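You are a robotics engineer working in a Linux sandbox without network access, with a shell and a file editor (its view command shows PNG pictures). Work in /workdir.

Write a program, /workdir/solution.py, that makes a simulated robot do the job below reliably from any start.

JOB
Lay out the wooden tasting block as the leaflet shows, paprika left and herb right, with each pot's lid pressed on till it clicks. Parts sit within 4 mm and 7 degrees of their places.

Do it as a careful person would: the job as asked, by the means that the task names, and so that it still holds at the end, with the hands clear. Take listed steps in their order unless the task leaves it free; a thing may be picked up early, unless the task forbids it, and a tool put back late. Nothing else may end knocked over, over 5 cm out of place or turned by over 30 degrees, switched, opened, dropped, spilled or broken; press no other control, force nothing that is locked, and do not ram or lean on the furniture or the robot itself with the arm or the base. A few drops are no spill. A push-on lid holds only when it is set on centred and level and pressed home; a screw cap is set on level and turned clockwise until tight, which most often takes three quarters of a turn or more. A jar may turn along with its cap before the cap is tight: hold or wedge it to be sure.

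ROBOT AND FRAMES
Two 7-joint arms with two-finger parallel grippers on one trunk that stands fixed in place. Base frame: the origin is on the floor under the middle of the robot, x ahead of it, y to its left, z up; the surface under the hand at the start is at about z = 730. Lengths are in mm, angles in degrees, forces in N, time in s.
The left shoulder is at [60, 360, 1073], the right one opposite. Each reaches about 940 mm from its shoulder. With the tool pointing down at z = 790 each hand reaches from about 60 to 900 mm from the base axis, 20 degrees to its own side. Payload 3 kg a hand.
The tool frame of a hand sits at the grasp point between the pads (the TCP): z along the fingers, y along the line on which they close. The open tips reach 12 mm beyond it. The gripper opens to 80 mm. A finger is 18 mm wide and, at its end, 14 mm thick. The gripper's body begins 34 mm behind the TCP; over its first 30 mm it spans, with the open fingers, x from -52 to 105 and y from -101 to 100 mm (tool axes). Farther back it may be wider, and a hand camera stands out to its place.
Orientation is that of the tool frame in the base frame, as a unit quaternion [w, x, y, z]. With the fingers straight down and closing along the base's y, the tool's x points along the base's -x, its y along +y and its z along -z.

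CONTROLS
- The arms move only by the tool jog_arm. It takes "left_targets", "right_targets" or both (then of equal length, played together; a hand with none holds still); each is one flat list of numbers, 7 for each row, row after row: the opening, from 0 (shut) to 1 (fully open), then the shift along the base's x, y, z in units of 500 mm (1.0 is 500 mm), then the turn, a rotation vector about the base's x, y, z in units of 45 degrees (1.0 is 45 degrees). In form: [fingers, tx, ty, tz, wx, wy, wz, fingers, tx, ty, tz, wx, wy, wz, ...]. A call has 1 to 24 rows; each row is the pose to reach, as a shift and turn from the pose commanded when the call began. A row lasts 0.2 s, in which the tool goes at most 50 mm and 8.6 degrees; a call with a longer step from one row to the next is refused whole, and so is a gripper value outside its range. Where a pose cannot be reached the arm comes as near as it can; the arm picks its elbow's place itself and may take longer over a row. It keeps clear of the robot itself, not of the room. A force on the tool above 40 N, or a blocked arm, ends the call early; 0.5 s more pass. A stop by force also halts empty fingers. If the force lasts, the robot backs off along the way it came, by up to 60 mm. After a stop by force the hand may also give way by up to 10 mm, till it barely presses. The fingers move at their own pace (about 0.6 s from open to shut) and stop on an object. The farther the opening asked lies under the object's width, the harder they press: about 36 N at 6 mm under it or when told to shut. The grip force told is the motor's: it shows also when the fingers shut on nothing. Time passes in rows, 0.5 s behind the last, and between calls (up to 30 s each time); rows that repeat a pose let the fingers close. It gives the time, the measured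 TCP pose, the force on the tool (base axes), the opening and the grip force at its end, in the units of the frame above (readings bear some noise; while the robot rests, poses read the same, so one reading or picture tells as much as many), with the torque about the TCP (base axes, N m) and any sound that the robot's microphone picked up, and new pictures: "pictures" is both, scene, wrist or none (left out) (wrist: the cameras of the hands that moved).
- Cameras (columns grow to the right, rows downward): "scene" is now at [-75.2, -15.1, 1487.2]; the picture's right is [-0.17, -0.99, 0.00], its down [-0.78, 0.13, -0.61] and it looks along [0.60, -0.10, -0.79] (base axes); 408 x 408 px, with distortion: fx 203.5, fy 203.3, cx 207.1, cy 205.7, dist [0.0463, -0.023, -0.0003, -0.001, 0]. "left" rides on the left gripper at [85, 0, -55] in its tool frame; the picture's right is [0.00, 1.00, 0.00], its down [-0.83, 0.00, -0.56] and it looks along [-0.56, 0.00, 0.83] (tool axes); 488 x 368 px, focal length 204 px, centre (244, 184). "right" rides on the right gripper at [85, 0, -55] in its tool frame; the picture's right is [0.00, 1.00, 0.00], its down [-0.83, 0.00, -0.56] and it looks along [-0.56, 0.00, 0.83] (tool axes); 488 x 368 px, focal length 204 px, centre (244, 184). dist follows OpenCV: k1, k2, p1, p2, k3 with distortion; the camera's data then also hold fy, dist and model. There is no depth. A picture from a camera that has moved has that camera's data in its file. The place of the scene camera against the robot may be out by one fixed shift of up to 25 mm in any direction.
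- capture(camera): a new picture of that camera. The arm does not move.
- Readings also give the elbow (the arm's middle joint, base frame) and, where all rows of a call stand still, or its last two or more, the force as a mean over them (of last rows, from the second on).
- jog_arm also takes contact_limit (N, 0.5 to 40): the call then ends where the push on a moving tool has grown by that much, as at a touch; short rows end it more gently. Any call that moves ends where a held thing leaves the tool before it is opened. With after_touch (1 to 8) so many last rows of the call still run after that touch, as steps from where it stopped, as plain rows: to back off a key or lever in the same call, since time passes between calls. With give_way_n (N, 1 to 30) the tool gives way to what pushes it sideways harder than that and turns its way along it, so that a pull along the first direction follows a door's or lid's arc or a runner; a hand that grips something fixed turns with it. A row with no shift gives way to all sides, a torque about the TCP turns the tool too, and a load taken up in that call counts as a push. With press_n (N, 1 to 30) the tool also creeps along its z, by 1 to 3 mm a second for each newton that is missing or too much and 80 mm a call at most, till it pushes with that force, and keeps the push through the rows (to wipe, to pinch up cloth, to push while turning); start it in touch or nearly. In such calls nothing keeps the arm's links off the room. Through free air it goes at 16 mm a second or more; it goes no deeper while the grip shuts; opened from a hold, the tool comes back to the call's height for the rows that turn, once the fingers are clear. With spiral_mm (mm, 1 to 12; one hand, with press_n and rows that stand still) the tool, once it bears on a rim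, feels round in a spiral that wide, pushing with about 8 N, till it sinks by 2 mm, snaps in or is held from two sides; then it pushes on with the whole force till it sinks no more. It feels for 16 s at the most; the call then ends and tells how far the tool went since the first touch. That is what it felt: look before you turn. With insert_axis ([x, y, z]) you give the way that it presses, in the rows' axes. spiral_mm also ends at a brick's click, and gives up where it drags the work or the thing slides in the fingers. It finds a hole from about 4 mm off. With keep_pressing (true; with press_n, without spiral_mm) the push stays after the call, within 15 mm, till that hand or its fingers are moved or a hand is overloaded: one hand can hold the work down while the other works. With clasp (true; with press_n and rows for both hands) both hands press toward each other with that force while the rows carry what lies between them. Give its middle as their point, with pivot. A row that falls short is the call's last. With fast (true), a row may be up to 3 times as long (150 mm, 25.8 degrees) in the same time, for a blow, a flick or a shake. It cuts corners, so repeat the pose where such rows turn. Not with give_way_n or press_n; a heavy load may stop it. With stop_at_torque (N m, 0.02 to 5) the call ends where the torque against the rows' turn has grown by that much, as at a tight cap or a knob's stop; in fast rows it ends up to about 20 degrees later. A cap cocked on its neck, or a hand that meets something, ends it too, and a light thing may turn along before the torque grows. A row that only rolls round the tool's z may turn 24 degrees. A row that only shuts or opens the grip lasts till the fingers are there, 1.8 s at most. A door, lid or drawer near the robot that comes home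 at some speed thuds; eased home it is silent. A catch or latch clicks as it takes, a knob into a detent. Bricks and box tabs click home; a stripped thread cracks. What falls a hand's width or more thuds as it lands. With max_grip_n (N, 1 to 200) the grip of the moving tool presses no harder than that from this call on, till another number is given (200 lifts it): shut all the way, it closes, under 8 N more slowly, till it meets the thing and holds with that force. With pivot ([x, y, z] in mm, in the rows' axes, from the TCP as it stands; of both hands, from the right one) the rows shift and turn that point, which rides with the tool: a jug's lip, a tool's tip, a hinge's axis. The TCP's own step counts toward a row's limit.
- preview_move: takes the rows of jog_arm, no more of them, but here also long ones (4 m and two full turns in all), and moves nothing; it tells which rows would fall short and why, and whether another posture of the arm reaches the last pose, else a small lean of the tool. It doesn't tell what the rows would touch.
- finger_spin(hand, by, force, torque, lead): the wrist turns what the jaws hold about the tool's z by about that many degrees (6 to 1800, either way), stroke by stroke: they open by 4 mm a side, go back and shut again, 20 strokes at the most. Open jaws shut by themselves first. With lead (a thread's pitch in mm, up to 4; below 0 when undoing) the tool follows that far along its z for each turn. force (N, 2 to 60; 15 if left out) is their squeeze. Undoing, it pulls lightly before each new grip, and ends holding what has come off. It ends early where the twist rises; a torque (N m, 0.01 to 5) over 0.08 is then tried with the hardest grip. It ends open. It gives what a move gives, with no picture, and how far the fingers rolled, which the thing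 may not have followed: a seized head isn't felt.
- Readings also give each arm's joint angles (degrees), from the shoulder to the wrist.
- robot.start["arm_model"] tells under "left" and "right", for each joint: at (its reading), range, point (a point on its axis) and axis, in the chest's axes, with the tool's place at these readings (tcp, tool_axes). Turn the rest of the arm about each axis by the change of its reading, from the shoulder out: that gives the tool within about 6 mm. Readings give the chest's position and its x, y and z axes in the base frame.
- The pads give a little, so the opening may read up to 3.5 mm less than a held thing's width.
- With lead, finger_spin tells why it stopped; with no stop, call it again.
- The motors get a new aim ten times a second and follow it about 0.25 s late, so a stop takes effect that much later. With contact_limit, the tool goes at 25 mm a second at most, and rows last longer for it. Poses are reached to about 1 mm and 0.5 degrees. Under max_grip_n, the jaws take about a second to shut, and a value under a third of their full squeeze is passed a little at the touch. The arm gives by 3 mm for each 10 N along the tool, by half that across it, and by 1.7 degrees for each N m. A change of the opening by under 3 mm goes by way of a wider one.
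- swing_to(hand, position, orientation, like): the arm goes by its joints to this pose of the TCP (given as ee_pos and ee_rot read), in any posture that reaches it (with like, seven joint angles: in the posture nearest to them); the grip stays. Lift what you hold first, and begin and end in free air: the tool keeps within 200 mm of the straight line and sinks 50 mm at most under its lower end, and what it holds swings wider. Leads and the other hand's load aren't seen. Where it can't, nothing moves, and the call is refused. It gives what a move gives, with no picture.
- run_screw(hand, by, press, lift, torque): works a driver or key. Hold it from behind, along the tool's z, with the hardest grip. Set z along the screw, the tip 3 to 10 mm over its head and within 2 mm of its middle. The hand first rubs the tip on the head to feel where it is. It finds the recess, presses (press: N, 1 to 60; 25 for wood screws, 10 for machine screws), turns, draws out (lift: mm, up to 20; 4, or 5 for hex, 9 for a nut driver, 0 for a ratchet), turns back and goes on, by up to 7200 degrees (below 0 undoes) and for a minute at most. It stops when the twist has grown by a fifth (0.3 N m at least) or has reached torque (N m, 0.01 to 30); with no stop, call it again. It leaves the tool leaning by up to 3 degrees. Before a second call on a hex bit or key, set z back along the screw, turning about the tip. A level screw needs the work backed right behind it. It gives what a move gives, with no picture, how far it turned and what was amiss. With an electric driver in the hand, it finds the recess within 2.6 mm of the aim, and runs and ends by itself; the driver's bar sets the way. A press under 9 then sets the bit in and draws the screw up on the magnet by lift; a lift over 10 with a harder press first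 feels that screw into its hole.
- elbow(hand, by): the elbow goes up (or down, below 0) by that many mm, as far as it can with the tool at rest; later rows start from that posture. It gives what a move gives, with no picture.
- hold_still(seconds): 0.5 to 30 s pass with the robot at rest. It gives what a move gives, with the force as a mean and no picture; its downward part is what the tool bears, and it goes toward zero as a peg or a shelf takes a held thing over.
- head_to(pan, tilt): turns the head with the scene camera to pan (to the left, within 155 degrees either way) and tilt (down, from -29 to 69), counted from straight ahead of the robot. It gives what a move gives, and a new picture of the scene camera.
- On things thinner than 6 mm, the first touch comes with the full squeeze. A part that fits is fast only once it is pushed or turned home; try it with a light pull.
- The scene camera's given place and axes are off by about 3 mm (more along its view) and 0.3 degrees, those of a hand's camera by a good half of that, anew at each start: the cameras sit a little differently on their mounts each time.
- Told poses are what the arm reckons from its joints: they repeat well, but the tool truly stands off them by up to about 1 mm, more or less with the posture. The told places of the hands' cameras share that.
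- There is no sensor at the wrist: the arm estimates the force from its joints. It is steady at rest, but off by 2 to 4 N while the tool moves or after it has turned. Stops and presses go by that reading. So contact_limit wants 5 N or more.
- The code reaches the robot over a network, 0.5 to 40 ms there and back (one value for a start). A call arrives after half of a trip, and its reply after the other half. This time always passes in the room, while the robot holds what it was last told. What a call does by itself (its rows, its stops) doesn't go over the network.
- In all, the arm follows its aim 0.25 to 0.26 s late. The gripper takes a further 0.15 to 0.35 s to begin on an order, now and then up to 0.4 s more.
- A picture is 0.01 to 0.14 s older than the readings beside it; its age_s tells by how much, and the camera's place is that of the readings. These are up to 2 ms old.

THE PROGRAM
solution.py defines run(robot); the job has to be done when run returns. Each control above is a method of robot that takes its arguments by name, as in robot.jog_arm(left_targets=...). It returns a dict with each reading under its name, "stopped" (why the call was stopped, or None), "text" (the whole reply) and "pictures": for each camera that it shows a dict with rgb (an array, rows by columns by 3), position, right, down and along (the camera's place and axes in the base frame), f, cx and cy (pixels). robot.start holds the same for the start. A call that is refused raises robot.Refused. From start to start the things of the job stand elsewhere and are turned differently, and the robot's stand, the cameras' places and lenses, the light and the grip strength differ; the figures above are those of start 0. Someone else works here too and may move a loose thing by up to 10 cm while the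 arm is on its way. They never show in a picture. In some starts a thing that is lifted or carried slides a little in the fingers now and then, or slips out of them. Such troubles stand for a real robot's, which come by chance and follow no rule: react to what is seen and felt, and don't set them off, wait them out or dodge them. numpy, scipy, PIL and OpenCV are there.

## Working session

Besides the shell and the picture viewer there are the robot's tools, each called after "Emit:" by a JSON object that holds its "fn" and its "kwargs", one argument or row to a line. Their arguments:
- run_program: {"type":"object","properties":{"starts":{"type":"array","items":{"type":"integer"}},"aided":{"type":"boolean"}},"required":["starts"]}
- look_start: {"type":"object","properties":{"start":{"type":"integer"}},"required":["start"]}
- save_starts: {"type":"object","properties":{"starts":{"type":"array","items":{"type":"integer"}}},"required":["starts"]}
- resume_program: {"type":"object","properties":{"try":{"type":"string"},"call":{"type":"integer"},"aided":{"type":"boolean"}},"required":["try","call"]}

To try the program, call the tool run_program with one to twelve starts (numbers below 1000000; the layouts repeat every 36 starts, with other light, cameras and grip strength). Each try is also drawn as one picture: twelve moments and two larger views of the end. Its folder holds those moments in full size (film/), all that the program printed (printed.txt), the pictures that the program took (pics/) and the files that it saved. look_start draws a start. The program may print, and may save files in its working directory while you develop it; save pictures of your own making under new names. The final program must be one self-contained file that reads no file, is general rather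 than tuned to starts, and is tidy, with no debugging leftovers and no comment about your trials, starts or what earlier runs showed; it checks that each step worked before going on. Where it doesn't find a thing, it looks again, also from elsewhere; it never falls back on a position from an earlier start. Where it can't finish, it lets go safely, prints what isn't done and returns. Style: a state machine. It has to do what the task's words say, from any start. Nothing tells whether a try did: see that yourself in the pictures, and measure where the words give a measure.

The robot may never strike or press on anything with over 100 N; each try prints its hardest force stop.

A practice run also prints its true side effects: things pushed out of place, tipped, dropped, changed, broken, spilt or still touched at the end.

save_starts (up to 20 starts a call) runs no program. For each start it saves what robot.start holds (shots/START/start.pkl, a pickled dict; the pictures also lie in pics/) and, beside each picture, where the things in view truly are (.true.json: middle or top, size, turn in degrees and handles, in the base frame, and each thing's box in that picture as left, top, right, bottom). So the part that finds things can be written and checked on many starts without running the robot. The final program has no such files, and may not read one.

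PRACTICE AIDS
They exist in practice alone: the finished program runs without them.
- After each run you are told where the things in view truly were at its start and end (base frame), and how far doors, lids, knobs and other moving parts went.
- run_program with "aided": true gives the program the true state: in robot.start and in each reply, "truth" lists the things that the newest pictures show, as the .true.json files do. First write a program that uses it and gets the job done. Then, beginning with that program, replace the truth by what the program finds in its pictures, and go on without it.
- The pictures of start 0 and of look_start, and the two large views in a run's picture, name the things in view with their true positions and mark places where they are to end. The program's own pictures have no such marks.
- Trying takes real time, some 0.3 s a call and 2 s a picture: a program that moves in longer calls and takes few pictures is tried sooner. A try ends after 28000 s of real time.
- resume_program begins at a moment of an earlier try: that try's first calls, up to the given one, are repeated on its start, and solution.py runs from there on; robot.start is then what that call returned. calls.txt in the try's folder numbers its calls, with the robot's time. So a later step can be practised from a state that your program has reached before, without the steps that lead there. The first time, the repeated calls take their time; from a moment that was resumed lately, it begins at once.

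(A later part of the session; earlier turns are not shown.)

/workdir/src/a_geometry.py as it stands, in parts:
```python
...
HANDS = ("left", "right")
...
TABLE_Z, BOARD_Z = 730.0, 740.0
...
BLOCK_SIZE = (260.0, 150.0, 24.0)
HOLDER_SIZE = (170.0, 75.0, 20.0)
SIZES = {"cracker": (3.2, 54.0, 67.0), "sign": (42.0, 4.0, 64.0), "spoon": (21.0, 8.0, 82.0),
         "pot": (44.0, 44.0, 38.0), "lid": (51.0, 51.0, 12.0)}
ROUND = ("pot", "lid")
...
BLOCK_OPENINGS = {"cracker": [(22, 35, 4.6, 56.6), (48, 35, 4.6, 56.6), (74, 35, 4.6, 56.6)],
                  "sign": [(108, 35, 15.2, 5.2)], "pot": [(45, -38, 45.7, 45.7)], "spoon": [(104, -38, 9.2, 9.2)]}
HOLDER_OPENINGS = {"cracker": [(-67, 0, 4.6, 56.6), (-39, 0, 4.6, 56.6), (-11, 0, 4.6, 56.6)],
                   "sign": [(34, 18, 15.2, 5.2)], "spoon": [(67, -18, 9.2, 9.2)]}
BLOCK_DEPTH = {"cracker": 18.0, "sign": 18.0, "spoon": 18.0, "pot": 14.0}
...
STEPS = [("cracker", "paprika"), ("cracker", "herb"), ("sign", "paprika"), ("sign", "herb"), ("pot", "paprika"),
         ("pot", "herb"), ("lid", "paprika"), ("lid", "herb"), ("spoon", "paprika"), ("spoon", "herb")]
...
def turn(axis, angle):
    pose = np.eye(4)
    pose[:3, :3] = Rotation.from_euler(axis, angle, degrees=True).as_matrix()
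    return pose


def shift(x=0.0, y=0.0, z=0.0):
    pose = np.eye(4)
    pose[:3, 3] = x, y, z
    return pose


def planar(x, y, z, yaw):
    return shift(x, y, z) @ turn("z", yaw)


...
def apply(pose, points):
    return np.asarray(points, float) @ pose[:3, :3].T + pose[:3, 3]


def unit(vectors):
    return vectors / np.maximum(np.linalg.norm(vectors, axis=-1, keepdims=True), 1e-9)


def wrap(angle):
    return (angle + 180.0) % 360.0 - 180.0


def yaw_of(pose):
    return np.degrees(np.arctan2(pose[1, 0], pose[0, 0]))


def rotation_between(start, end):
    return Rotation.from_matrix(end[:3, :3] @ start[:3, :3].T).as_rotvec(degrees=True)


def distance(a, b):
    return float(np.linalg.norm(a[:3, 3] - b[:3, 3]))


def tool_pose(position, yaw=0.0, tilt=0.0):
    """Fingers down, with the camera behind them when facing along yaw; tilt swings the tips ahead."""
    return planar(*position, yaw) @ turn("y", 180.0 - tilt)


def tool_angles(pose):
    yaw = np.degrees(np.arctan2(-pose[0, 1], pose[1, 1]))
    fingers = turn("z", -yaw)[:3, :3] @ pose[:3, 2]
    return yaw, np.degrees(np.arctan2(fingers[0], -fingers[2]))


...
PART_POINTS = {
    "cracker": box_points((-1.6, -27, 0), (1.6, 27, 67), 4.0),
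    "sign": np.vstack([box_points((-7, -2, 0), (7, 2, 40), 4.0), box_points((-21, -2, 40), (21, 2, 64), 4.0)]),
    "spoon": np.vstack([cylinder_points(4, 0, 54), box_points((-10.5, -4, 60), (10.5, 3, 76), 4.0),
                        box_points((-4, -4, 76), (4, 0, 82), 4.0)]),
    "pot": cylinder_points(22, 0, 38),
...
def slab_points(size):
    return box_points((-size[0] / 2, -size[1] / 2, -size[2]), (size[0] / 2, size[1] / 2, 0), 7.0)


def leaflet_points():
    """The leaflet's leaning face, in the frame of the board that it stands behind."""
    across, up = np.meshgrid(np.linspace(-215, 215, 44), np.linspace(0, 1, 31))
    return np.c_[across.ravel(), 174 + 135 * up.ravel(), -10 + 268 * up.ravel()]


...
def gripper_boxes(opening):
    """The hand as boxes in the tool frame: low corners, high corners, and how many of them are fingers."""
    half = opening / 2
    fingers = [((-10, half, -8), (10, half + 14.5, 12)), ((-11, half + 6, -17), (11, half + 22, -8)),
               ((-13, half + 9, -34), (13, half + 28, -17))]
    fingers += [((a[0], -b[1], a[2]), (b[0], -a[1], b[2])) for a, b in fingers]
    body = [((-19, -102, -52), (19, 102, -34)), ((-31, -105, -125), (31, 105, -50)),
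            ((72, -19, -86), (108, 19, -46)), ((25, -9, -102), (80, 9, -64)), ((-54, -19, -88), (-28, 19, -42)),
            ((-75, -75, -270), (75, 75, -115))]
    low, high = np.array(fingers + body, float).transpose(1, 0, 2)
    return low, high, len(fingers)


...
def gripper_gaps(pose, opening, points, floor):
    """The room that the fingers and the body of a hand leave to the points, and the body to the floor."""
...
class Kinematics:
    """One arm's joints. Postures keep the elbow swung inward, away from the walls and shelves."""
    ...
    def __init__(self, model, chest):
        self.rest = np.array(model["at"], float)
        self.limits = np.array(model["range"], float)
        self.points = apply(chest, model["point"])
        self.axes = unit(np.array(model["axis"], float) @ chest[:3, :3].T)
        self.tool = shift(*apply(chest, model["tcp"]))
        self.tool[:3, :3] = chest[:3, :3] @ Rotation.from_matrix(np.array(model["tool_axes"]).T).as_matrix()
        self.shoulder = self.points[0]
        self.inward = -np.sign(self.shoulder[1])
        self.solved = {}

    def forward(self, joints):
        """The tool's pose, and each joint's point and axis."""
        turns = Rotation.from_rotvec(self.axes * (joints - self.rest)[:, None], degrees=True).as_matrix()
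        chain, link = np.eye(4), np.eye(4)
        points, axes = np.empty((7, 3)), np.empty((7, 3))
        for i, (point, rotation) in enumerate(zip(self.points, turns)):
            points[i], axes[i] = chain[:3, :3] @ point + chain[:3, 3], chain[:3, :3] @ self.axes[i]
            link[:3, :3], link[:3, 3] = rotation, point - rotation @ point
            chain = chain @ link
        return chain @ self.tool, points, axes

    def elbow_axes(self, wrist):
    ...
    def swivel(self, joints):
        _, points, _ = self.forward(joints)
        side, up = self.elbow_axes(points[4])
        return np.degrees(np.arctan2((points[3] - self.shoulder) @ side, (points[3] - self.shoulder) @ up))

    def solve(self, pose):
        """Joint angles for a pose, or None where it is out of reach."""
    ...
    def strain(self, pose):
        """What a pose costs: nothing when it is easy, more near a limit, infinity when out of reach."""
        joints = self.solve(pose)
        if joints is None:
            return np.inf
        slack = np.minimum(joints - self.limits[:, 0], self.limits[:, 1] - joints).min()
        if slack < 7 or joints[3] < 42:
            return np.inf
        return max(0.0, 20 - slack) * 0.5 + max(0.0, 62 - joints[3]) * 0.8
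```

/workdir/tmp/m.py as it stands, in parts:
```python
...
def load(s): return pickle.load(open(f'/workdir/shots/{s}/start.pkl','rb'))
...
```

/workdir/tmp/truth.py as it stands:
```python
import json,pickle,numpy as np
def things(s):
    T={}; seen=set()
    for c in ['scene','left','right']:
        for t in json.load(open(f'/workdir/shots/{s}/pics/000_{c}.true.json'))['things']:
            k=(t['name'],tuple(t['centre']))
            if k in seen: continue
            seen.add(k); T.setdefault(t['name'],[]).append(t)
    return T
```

View /workdir/tmp/w.png

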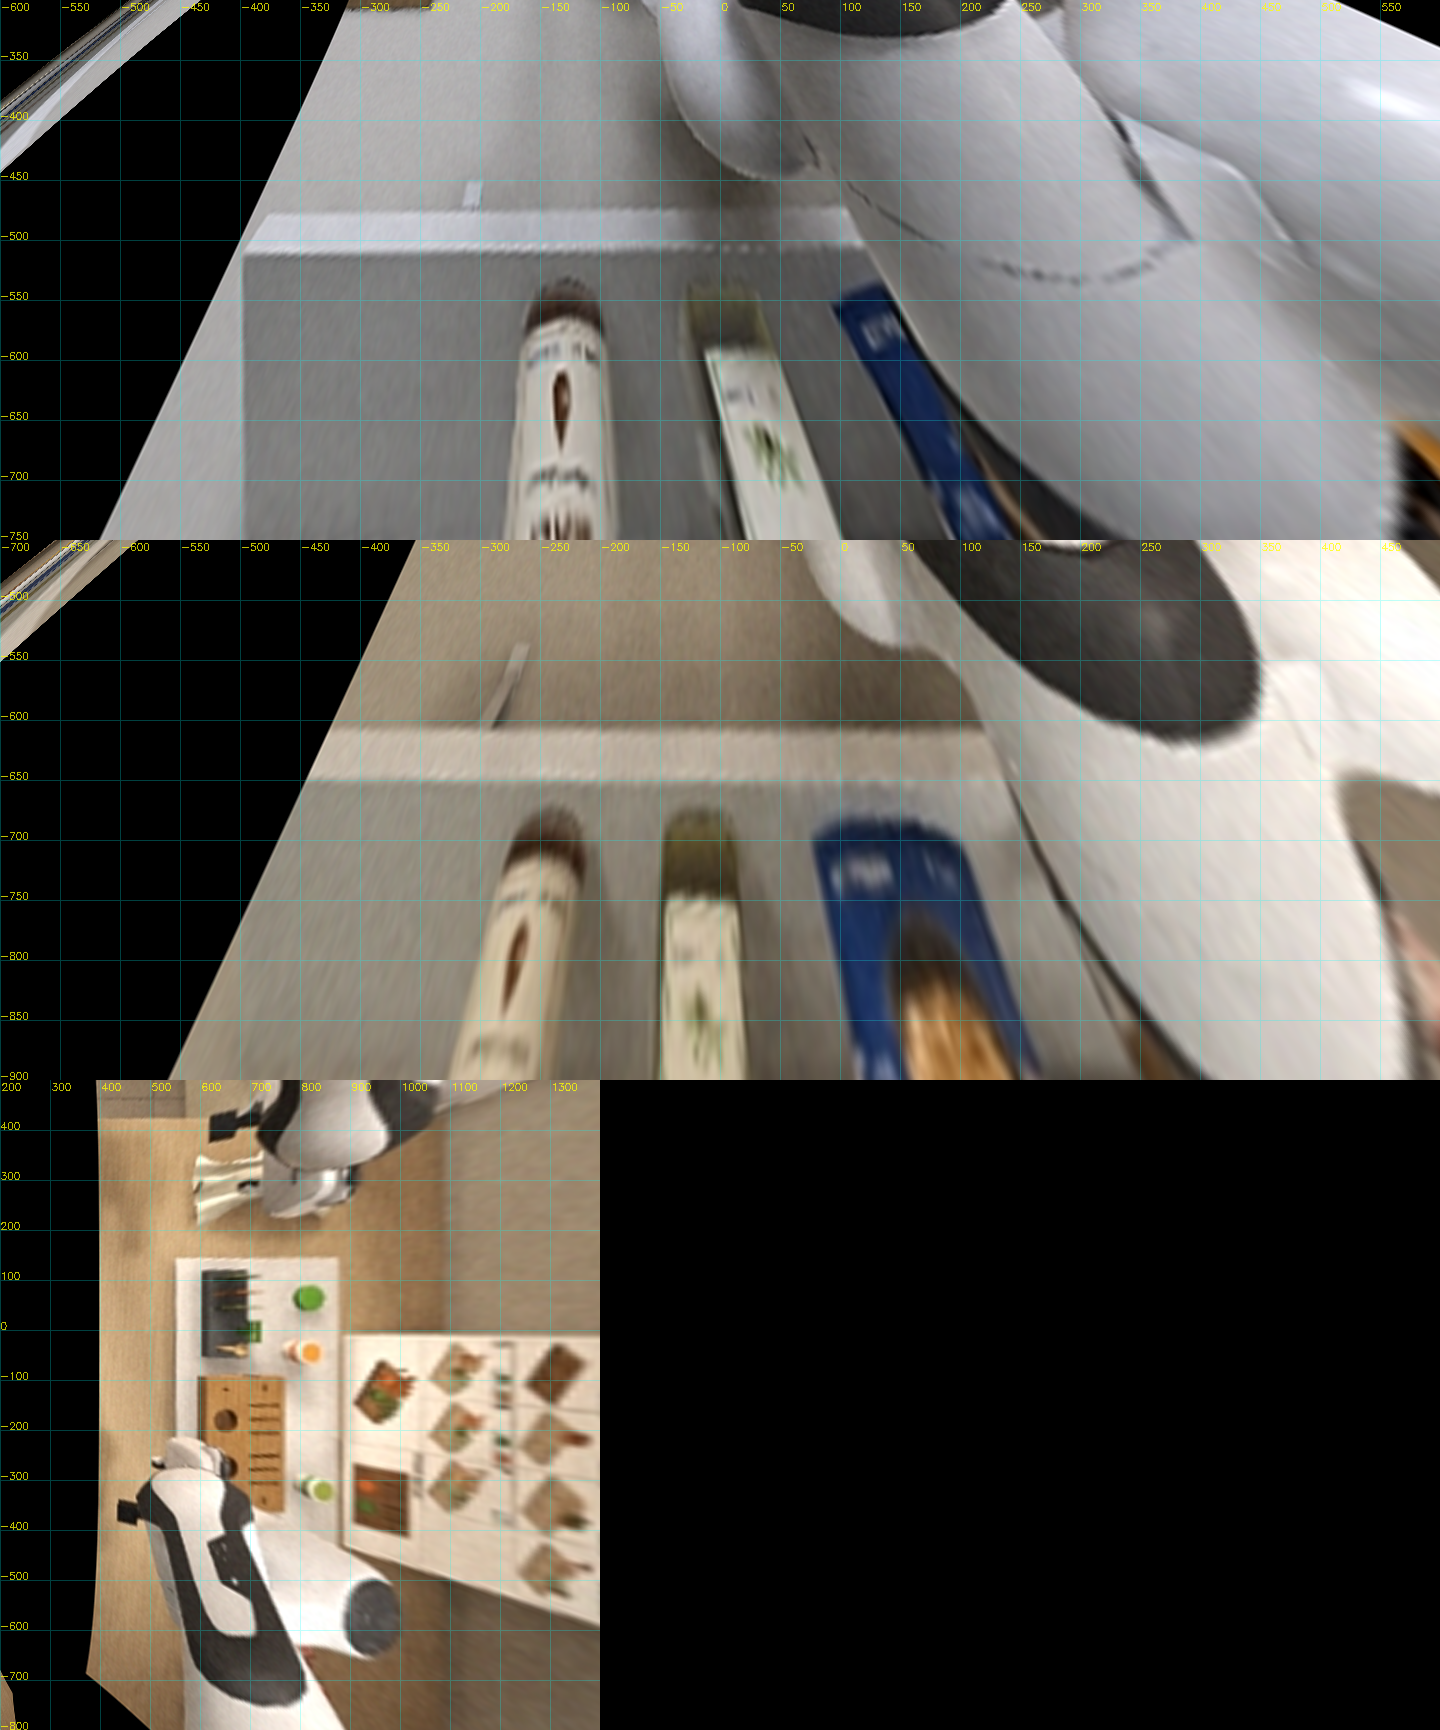

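```bash
cd /workdir; python3 - <<'E'
s=open('src/a_geometry.py').read()
s=s.replace('''    fingers = [((-10, half, -8), (10, half + 14.5, 12)), ((-11, half + 6, -17), (11, half + 22, -8)),
               ((-13, half + 9, -34), (13, half + 28, -17))]
''','''    fingers = [((-9.5, half, -8), (9.5, half + 14.5, 12)), ((-10, half + 6, -12), (10, half + 17.5, -8)),
               ((-11, half + 8, -17), (11, half + 21, -12)), ((-13, half + 9, -34), (13, half + 27, -17))]
''')
s=s.replace('''        self.solved = {}

''','''        self.solved = {}
        wrist = self.points[4] - self.tool[:3, 3]
        self.wrist_back = -wrist @ self.tool[:3, 2]
        self.wrist_aside = np.sqrt(wrist @ wrist - self.wrist_back ** 2)
        self.span = np.linalg.norm(self.points[3] - self.shoulder) + np.linalg.norm(self.points[4] - self.points[3])

    def spare_reach(self, pose):
        """How far the arm is from being fully stretched at this pose."""
        direction = pose[:3, 2]
        home = self.shoulder - pose[:3, 3] + self.wrist_back * direction
        return self.span - np.linalg.norm(home - self.wrist_aside * unit(home - (home @ direction) * direction))

''',1)
s=s.replace('''        joints = self.solve(pose)
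        if joints is None:
            return np.inf
        slack''','''        joints = self.solve(pose) if self.spare_reach(pose) > 3 else None
        if joints is None:
            return np.inf
        slack''')
s=s.replace("if slack < 7 or joints[3] < 42:","if slack < 10 or joints[3] < 39:")
s=s.replace("return max(0.0, 20 - slack) * 0.5 + max(0.0, 62 - joints[3]) * 0.8","return max(0.0, 25 - slack) * 0.6 + max(0.0, 58 - joints[3]) * 0.8")
open('src/a_geometry.py','w').write(s)
E
cat > src/b_motion.py <<'E'
from a_geometry import *


class Setback(Exception):
    """A step did not work out as planned."""


class Body:
    """The robot and its newest readings."""

    def __init__(self, robot):
        self.robot = robot
        self.reading = robot.start
        chest = shift(*robot.start["chest position"])
        chest[:3, :3] = Rotation.from_matrix(np.array(robot.start["chest axes"]).T).as_matrix()
        self.arms = {name: Arm(self, name, Kinematics(robot.start["arm_model"][name], chest)) for name in HANDS}

    def call(self, control, **arguments):
        try:
            reply = getattr(self.robot, control)(**arguments)
        except self.robot.Refused as refusal:
            raise Setback(f"{control} was refused: {refusal}") from refusal
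        self.reading = {**self.reading, **reply}
        return reply


class Arm:
    TRAVEL_Z = 900.0

    def __init__(self, body, name, kinematics):
        self.body, self.name, self.kinematics = body, name, kinematics
        self.asked_opening = 80.0
        shoulder = kinematics.shoulder
        self.parking = tool_pose((shoulder[0] + 400, shoulder[1] + (20 if name == "left" else 0) * 6, 960))

    @property
    def pose(self):
        w, x, y, z = self.body.reading[self.name + "_ee_rot"]
        pose = shift(*self.body.reading[self.name + "_ee_pos"])
        pose[:3, :3] = Rotation.from_quat([x, y, z, w]).as_matrix()
        return pose

    @property
    def joints(self):
        return np.array(self.body.reading[self.name + "_joint angles"], float)

    @property
    def opening(self):
        return self.body.reading[self.name + "_opening"]

    def jog(self, poses, **options):
        """Pass through the poses, one a row, in one call."""
        start, rows = self.pose, []
        for pose in poses:
            rows += [self.asked_opening / 80, *(pose[:3, 3] - start[:3, 3]) / 500, *rotation_between(start, pose) / 45]
        return self.body.call("jog_arm", **{self.name + "_targets": [float(v) for v in rows]}, **options)

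    def line(self, goal, step=25.0, **options):
        """Go straight to a nearby pose; the reply tells whether the move was stopped."""
        start = self.pose
        spin = rotation_between(start, goal)
        count = min(23, int(max(distance(start, goal) / step, np.linalg.norm(spin) / 6)) + 1)
        poses = []
        for share in np.linspace(0, 1, count + 1)[1:]:
            pose = shift(*(start[:3, 3] + share * (goal[:3, 3] - start[:3, 3])))
            pose[:3, :3] = Rotation.from_rotvec(share * spin, degrees=True).as_matrix() @ start[:3, :3]
            poses.append(pose)
        return self.jog(poses + poses[-1:], **options)

    def go(self, goal, step=25.0, **options):
        """Go straight to a nearby pose through free air."""
        reply = self.line(goal, step, **options)
        if reply["stopped"]:
            raise Setback(f"the {self.name} hand was stopped: {reply['stopped']}")
        if distance(self.pose, goal) > 5:
            raise Setback(f"the {self.name} hand fell short")

    def settle(self, goal, within=0.2):
        """Work off what is left between the tool and a pose that it is nearly at."""
        for _ in range(4):
            if distance(self.pose, goal) < within and np.linalg.norm(rotation_between(self.pose, goal)) < within:
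                return
            self.go(goal, 3.0)

    def rise(self, height, step=20.0):
        pose = self.pose
        if pose[2, 3] < height - 3:
            self.go(shift(z=height - pose[2, 3]) @ pose, step)

    def set_opening(self, opening, **options):
        self.asked_opening = opening
        return self.jog([self.pose], **options)

    def swing(self, joints, pose=None):
        pose = self.kinematics.forward(joints)[0] if pose is None else pose
        x, y, z, w = Rotation.from_matrix(pose[:3, :3]).as_quat()
        reply = self.body.call("swing_to", hand=self.name, position=pose[:3, 3].tolist(),
                               orientation=[float(v) for v in (w, x, y, z)], like=[float(v) for v in joints])
        if reply["stopped"]:
            raise Setback(f"the {self.name} arm was stopped: {reply['stopped']}")

    def unfold(self):
        """From any posture to one with the elbow ahead and inward, which all later moves keep."""
        self.swing(np.array([15.0, 12, 0, 104, 0, 64, 15]))
        self.swing(self.kinematics.solve(self.pose), self.pose)

    def tuck_elbow(self, allowed):
        if abs(self.kinematics.swivel(self.joints) - self.kinematics.SWIVEL) > allowed:
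            joints = self.kinematics.solve(self.pose)
            if joints is not None and abs(joints[6] - self.joints[6]) < 90:
                self.swing(joints, self.pose)

    def route(self, goal):
        """Poses that lead to the goal, turning the way that the wrist allows; a held thing stays upright."""
        kinematics, start = self.kinematics, self.pose
        joints = kinematics.solve(goal)
        if joints is None:
            raise Setback(f"the {self.name} hand cannot reach that far")
        (yaw, tilt), (end_yaw, end_tilt) = tool_angles(start), tool_angles(goal)
        change = wrap(end_yaw - yaw)
        roll = (joints[6] - self.joints[6]) * np.sign(kinematics.forward(joints)[2][6, 2])
        first = np.r_[start[:3, 3], yaw, tilt]
        last = np.r_[goal[:3, 3], yaw + change + 360 * round((roll - change) / 360), end_tilt]

        def drawn_in(key):
            out = key[:2] - kinematics.shoulder[:2]
            return np.r_[kinematics.shoulder[:2] + out * min(1.0, 600 / np.linalg.norm(out)), key[2:]]

        for keys in ([first, last], [first, drawn_in(first), drawn_in(last), last]):
            poses = []
            for a, b in zip(keys, keys[1:]):
                count = int(max(np.linalg.norm(b[:3] - a[:3]) / 30, (abs(b[3] - a[3]) + abs(b[4] - a[4])) / 7)) + 1
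                poses += [tool_pose(key[:3], *key[3:]) for key in np.linspace(a, b, count + 1)[1:]]
            spare = min(15.0, kinematics.spare_reach(start), kinematics.spare_reach(goal))
            if min(kinematics.spare_reach(pose) for pose in poses) > spare - 1:
                break
        return poses

    def travel(self, goal):
        """Up to a height that clears everything, then across to the goal, which lies at least that high."""
        self.rise(self.TRAVEL_Z)
        for _ in range(8):
            poses = self.route(goal)
            if len(poses) <= 3 and distance(self.pose, goal) < 2 and np.abs(rotation_between(self.pose, goal)).max() < 2:
                break
            leg = poses[:14]
            reply = self.jog(leg + leg[-1:])
            if reply["stopped"]:
                raise Setback(f"the {self.name} hand was stopped: {reply['stopped']}")
            self.tuck_elbow(12.0)
        else:
            raise Setback(f"the {self.name} hand did not arrive")

    def above(self, pose):
        return shift(z=max(0.0, self.TRAVEL_Z - pose[2, 3])) @ pose
E
cat > src/c_plan.py <<'E'
from a_geometry import *

# Per kind: the height of the grasp point over the foot, and the openings to take hold and to let go.
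GRASP_HEIGHT = {"cracker": 59.0, "sign": 56.0, "spoon": 60.0, "pot": 33.0, "lid": 13.5}
OPEN_TO_TAKE = {"cracker": 13.0, "sign": 16.0, "spoon": 22.0, "pot": 58.0, "lid": 64.0}
OPEN_TO_LEAVE = {"cracker": 10.0, "sign": 12.0, "spoon": 17.0, "pot": 52.0, "lid": 58.0}


@dataclass(eq=False)
class Part:
    kind: str
    flavour: str | None
    pose: np.ndarray

    @property
    def points(self):
        return apply(self.pose, PART_POINTS[self.kind])


@dataclass
class Transfer:
    """One hand takes a part from the pose start to the pose goal, with the tool at grasp in the part's frame."""
    cost: float
    arm: object = None
    grasp: np.ndarray = None
    start: np.ndarray = None
    goal: np.ndarray = None


def grasps(kind):
    """Ways to hold an upright part, the plainest first, each with what its oddness costs."""
    found = []
    if kind in ROUND:
        for tilt in (0, 8, -8, 16, -16, 24, -24, 32, -32, 40, -40, 46, -46):
            lean = np.radians(abs(tilt))
            tips = 12 * np.cos(lean) + 9.5 * np.sin(lean) - 12 if kind == "lid" else 0.0
            for extra, up, back in [(0, 0, 0), (8, 4, 0)] + [(10, 0, 6)] * (abs(tilt) > 30):
                pose = tool_pose((-back * np.sign(tilt), 0, GRASP_HEIGHT[kind] + tips + up), 0, tilt)
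                found.append((abs(tilt) + extra, pose))
    else:
        asides = {"cracker": (0, 12, -12), "sign": (0, 9, -9), "spoon": (0,)}[kind]
        for yaw in (90, 270) if kind == "cracker" else (0, 180):
            for tilt in (0, 8, -8, 16, -16, 23, -23, 30, -30, 36, -36):
                for up in (0, 4, 8):
                    for aside in asides:
                        pose = turn("z", yaw) @ tool_pose((aside, 0, GRASP_HEIGHT[kind] + up), 0, tilt)
                        found.append((abs(tilt) + 1.5 * up + abs(aside), pose))
    return sorted(found, key=lambda item: item[0])


GRASPS = {kind: grasps(kind) for kind in SIZES}


def pose_cost(arm, pose, opening, obstacles):
    """What it costs to bring the tool down to a pose; infinity where it would not get there untouched."""
    if arm.kinematics.spare_reach(pose) < 3:
        return np.inf
    fingers, body = gripper_gaps(pose, opening, obstacles, BOARD_Z)
    if fingers < 2 or body < 4:
        return np.inf
    return max(0.0, 4 - fingers) * 2 + max(0.0, 14 - body) * 1.5 + arm.kinematics.strain(pose)


def best_spin(arm, grasp, pose, spins, opening, obstacles):
    """The cheapest of the poses that differ from pose by a spin that makes no difference to the part."""
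    ahead = np.degrees(np.arctan2(*(pose[:2, 3] - arm.kinematics.shoulder[:2])[::-1]))
    best = np.inf, None
    options = [(extra + 0.02 * abs(wrap(tool_angles(pose @ turn("z", spin) @ grasp)[0] - ahead)), spin)
               for extra, spin in spins]
    for extra, spin in sorted(options):
        if extra < best[0]:
            spun = pose @ turn("z", spin)
            cost = extra + pose_cost(arm, spun @ grasp, opening, obstacles)
            if cost < best[0]:
                best = cost, spun
    return best


def near(points, pose):
    return points[np.linalg.norm(points[:, :2] - pose[:2, 3], axis=1) < 200]


def plan_transfer(arms, kind, start, goal, obstacles, limit=np.inf):
    """The cheapest way to take a part from start to goal in one go."""
    any_spin = [(0.0, spin) for spin in range(0, 360, 15)]
    start_spins = any_spin if kind in ROUND else [(0.0, 0)]
    goal_spins = any_spin if kind in ROUND else [(0.0, 0)] + [(40.0, 180)] * (kind == "cracker")
    at_start, at_goal = near(obstacles, start), near(obstacles, goal)
    best = Transfer(limit)
    for oddness, grasp in GRASPS[kind]:
        for arm in arms:
            if oddness >= best.cost:
                return best
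            taking, taken = best_spin(arm, grasp, start, start_spins, OPEN_TO_TAKE[kind], at_start)
            if oddness + taking < best.cost:
                leaving, left = best_spin(arm, grasp, goal, goal_spins, OPEN_TO_LEAVE[kind], at_goal)
                if oddness + taking + leaving < best.cost:
                    best = Transfer(oddness + taking + leaving, arm, grasp, taken, left)
    return best
E
cat > tmp/p1.py <<'E'
import sys,time; sys.path[:0]=['/workdir/src','/workdir/tmp']
from b_motion import *
from c_plan import *
from truth import *
class R: pass
t0=time.time()
for s in (range(36) if len(sys.argv)<2 else map(int,sys.argv[1:])):
    T=things(s); r=R(); r.start=pickle.load(open(f'/workdir/shots/{s}/start.pkl','rb')); body=Body(r); arms=list(body.arms.values())
    B=T['tasting block'][0]; B=planar(*B['centre'][:2],764,B['yaw'])
    H=[planar(*T[n][0]['centre'][:2],760,T[n][0]['yaw'])@shift(-34,-18) for n in('herb sign','paprika sign')]
    board=planar(*(H[0][:2,3]+H[1][:2,3])/2,740,yaw_of(H[0]))@shift(0,75)
    parts=[]
    for Hh,fl,sg in zip(H,(['herb','paprika','herb'],['paprika','herb','paprika']),('herb','paprika')):
        for o,f in zip(HOLDER_OPENINGS['cracker'],fl): parts.append(Part('cracker',f,Hh@shift(o[0],o[1],-16)))
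        parts.append(Part('sign',sg,Hh@shift(34,18,-16))); parts.append(Part('spoon',None,Hh@shift(67,-18,-16)))
    for k,f,n in [('pot','paprika','paprika dip pot'),('pot','herb','herb dip pot'),('lid','paprika','orange pot lid'),('lid','herb','green pot lid')]:
        parts.append(Part(k,f,planar(*T[n][0]['centre'][:2],740,0)))
    fixed=np.vstack([apply(B,slab_points(BLOCK_SIZE)),apply(board,leaflet_points())]+[apply(h,slab_points(HOLDER_SIZE)) for h in H])
    out=[]; done=set()
    for kind,fl in STEPS:
        sgn=-1 if fl=='paprika' else 1
        goals=[B@shift(sgn*o[0],o[1],-BLOCK_DEPTH[kind] if kind!='lid' else -14+38-9) for o in BLOCK_OPENINGS['pot' if kind=='lid' else kind]]
        for goal in goals:
            best=Transfer(np.inf); bp=None
            cands=[p for p in parts if p.kind==kind and p.flavour in(fl,None) and p not in done]
            for p in cands:
                pts=np.vstack([fixed]+[q.points for q in parts if q is not p and not(kind=='lid' and q.kind=='pot' and q.flavour==fl)])
                t=plan_transfer(arms,kind,p.pose,goal,pts,best.cost)
                if t.arm: best=t;bp=p
            if bp is None:
                bp=cands[0]
                t=plan_transfer(arms,kind,bp.pose,planar(550,0,740,0),np.vstack([fixed]+[q.points for q in parts if q is not bp]))
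                out.append(f'{kind[:2]}{fl[0]}:NONE[{t.cost:.0f}]')
            elif best.cost>15: out.append(f'{kind[:2]}{fl[0]}:{best.arm.name[0].upper()}{tool_angles(best.grasp)[1]:.0f}({best.cost:.0f})')
            bp.pose=goal; done.add(bp)
    print(s,*out,flush=True)
print(time.time()-t0)
E
python3 tmp/p1.py
```

```text
0 pop:R16(18)
1 crh:R8(21) pop:L24(34) poh:R16(17)
2 crh:R8(20) crh:R23(40) pop:L24(37)
3
4 lih:L16(20)
5 crh:L0(24) pop:L-16(25) lih:L16(47)
6
7
8
9 crh:R8(18) lih:L16(17)
10 crh:L8(27) sih:L-16(33) pop:NONE[inf] poh:R24(30) lip:R24(31) lih:NONE[12] sph:R-8(25)
11 crh:L8(21) crh:L16(33) sih:L-30(69) pop:L-40(77) poh:R32(35) lip:R24(28)
12 crp:L16(34) crh:R23(43) crh:R36(74) sip:R16(46) sih:R16(53) pop:L-46(95) poh:R-24(31) lip:R24(34) lih:L16(22)
13 crp:R-8(25) crp:R-8(25) crh:R-16(29)
14 crp:R-8(38) sip:R8(23) pop:L32(60) spp:R16(17)
15 crh:R8(20) crh:R23(41) lih:L24(35)
16 pop:R24(32) lip:R16(24) lih:NONE[11]
17 pop:R-24(31) lih:L-16(40) sph:R-8(18)
18
19 lih:L24(25)
20 crp:L30(69) lip:R-40(67)
21 lih:L16(20)
22 lih:NONE[14]
23
24
25
26 crp:R8(24) crh:R16(29) pop:L-46(100) poh:R16(26) lip:R24(29) lih:L24(26)
27 pop:L0(17)
28 pop:L-8(16) lih:L16(20)
29 lih:L16(18)
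30 crp:R-16(34) sip:R0(16) pop:L32(52) lih:L24(33)
31 crp:R8(27) pop:L16(17) lih:L16(16)
32 pop:R-8(16)
33 pop:R24(39) lip:R24(26) lih:NONE[16] sph:R0(21)
34 crh:R8(20) crh:R23(40) pop:L-46(82) lih:L8(24)
35
59.50964283943176
```

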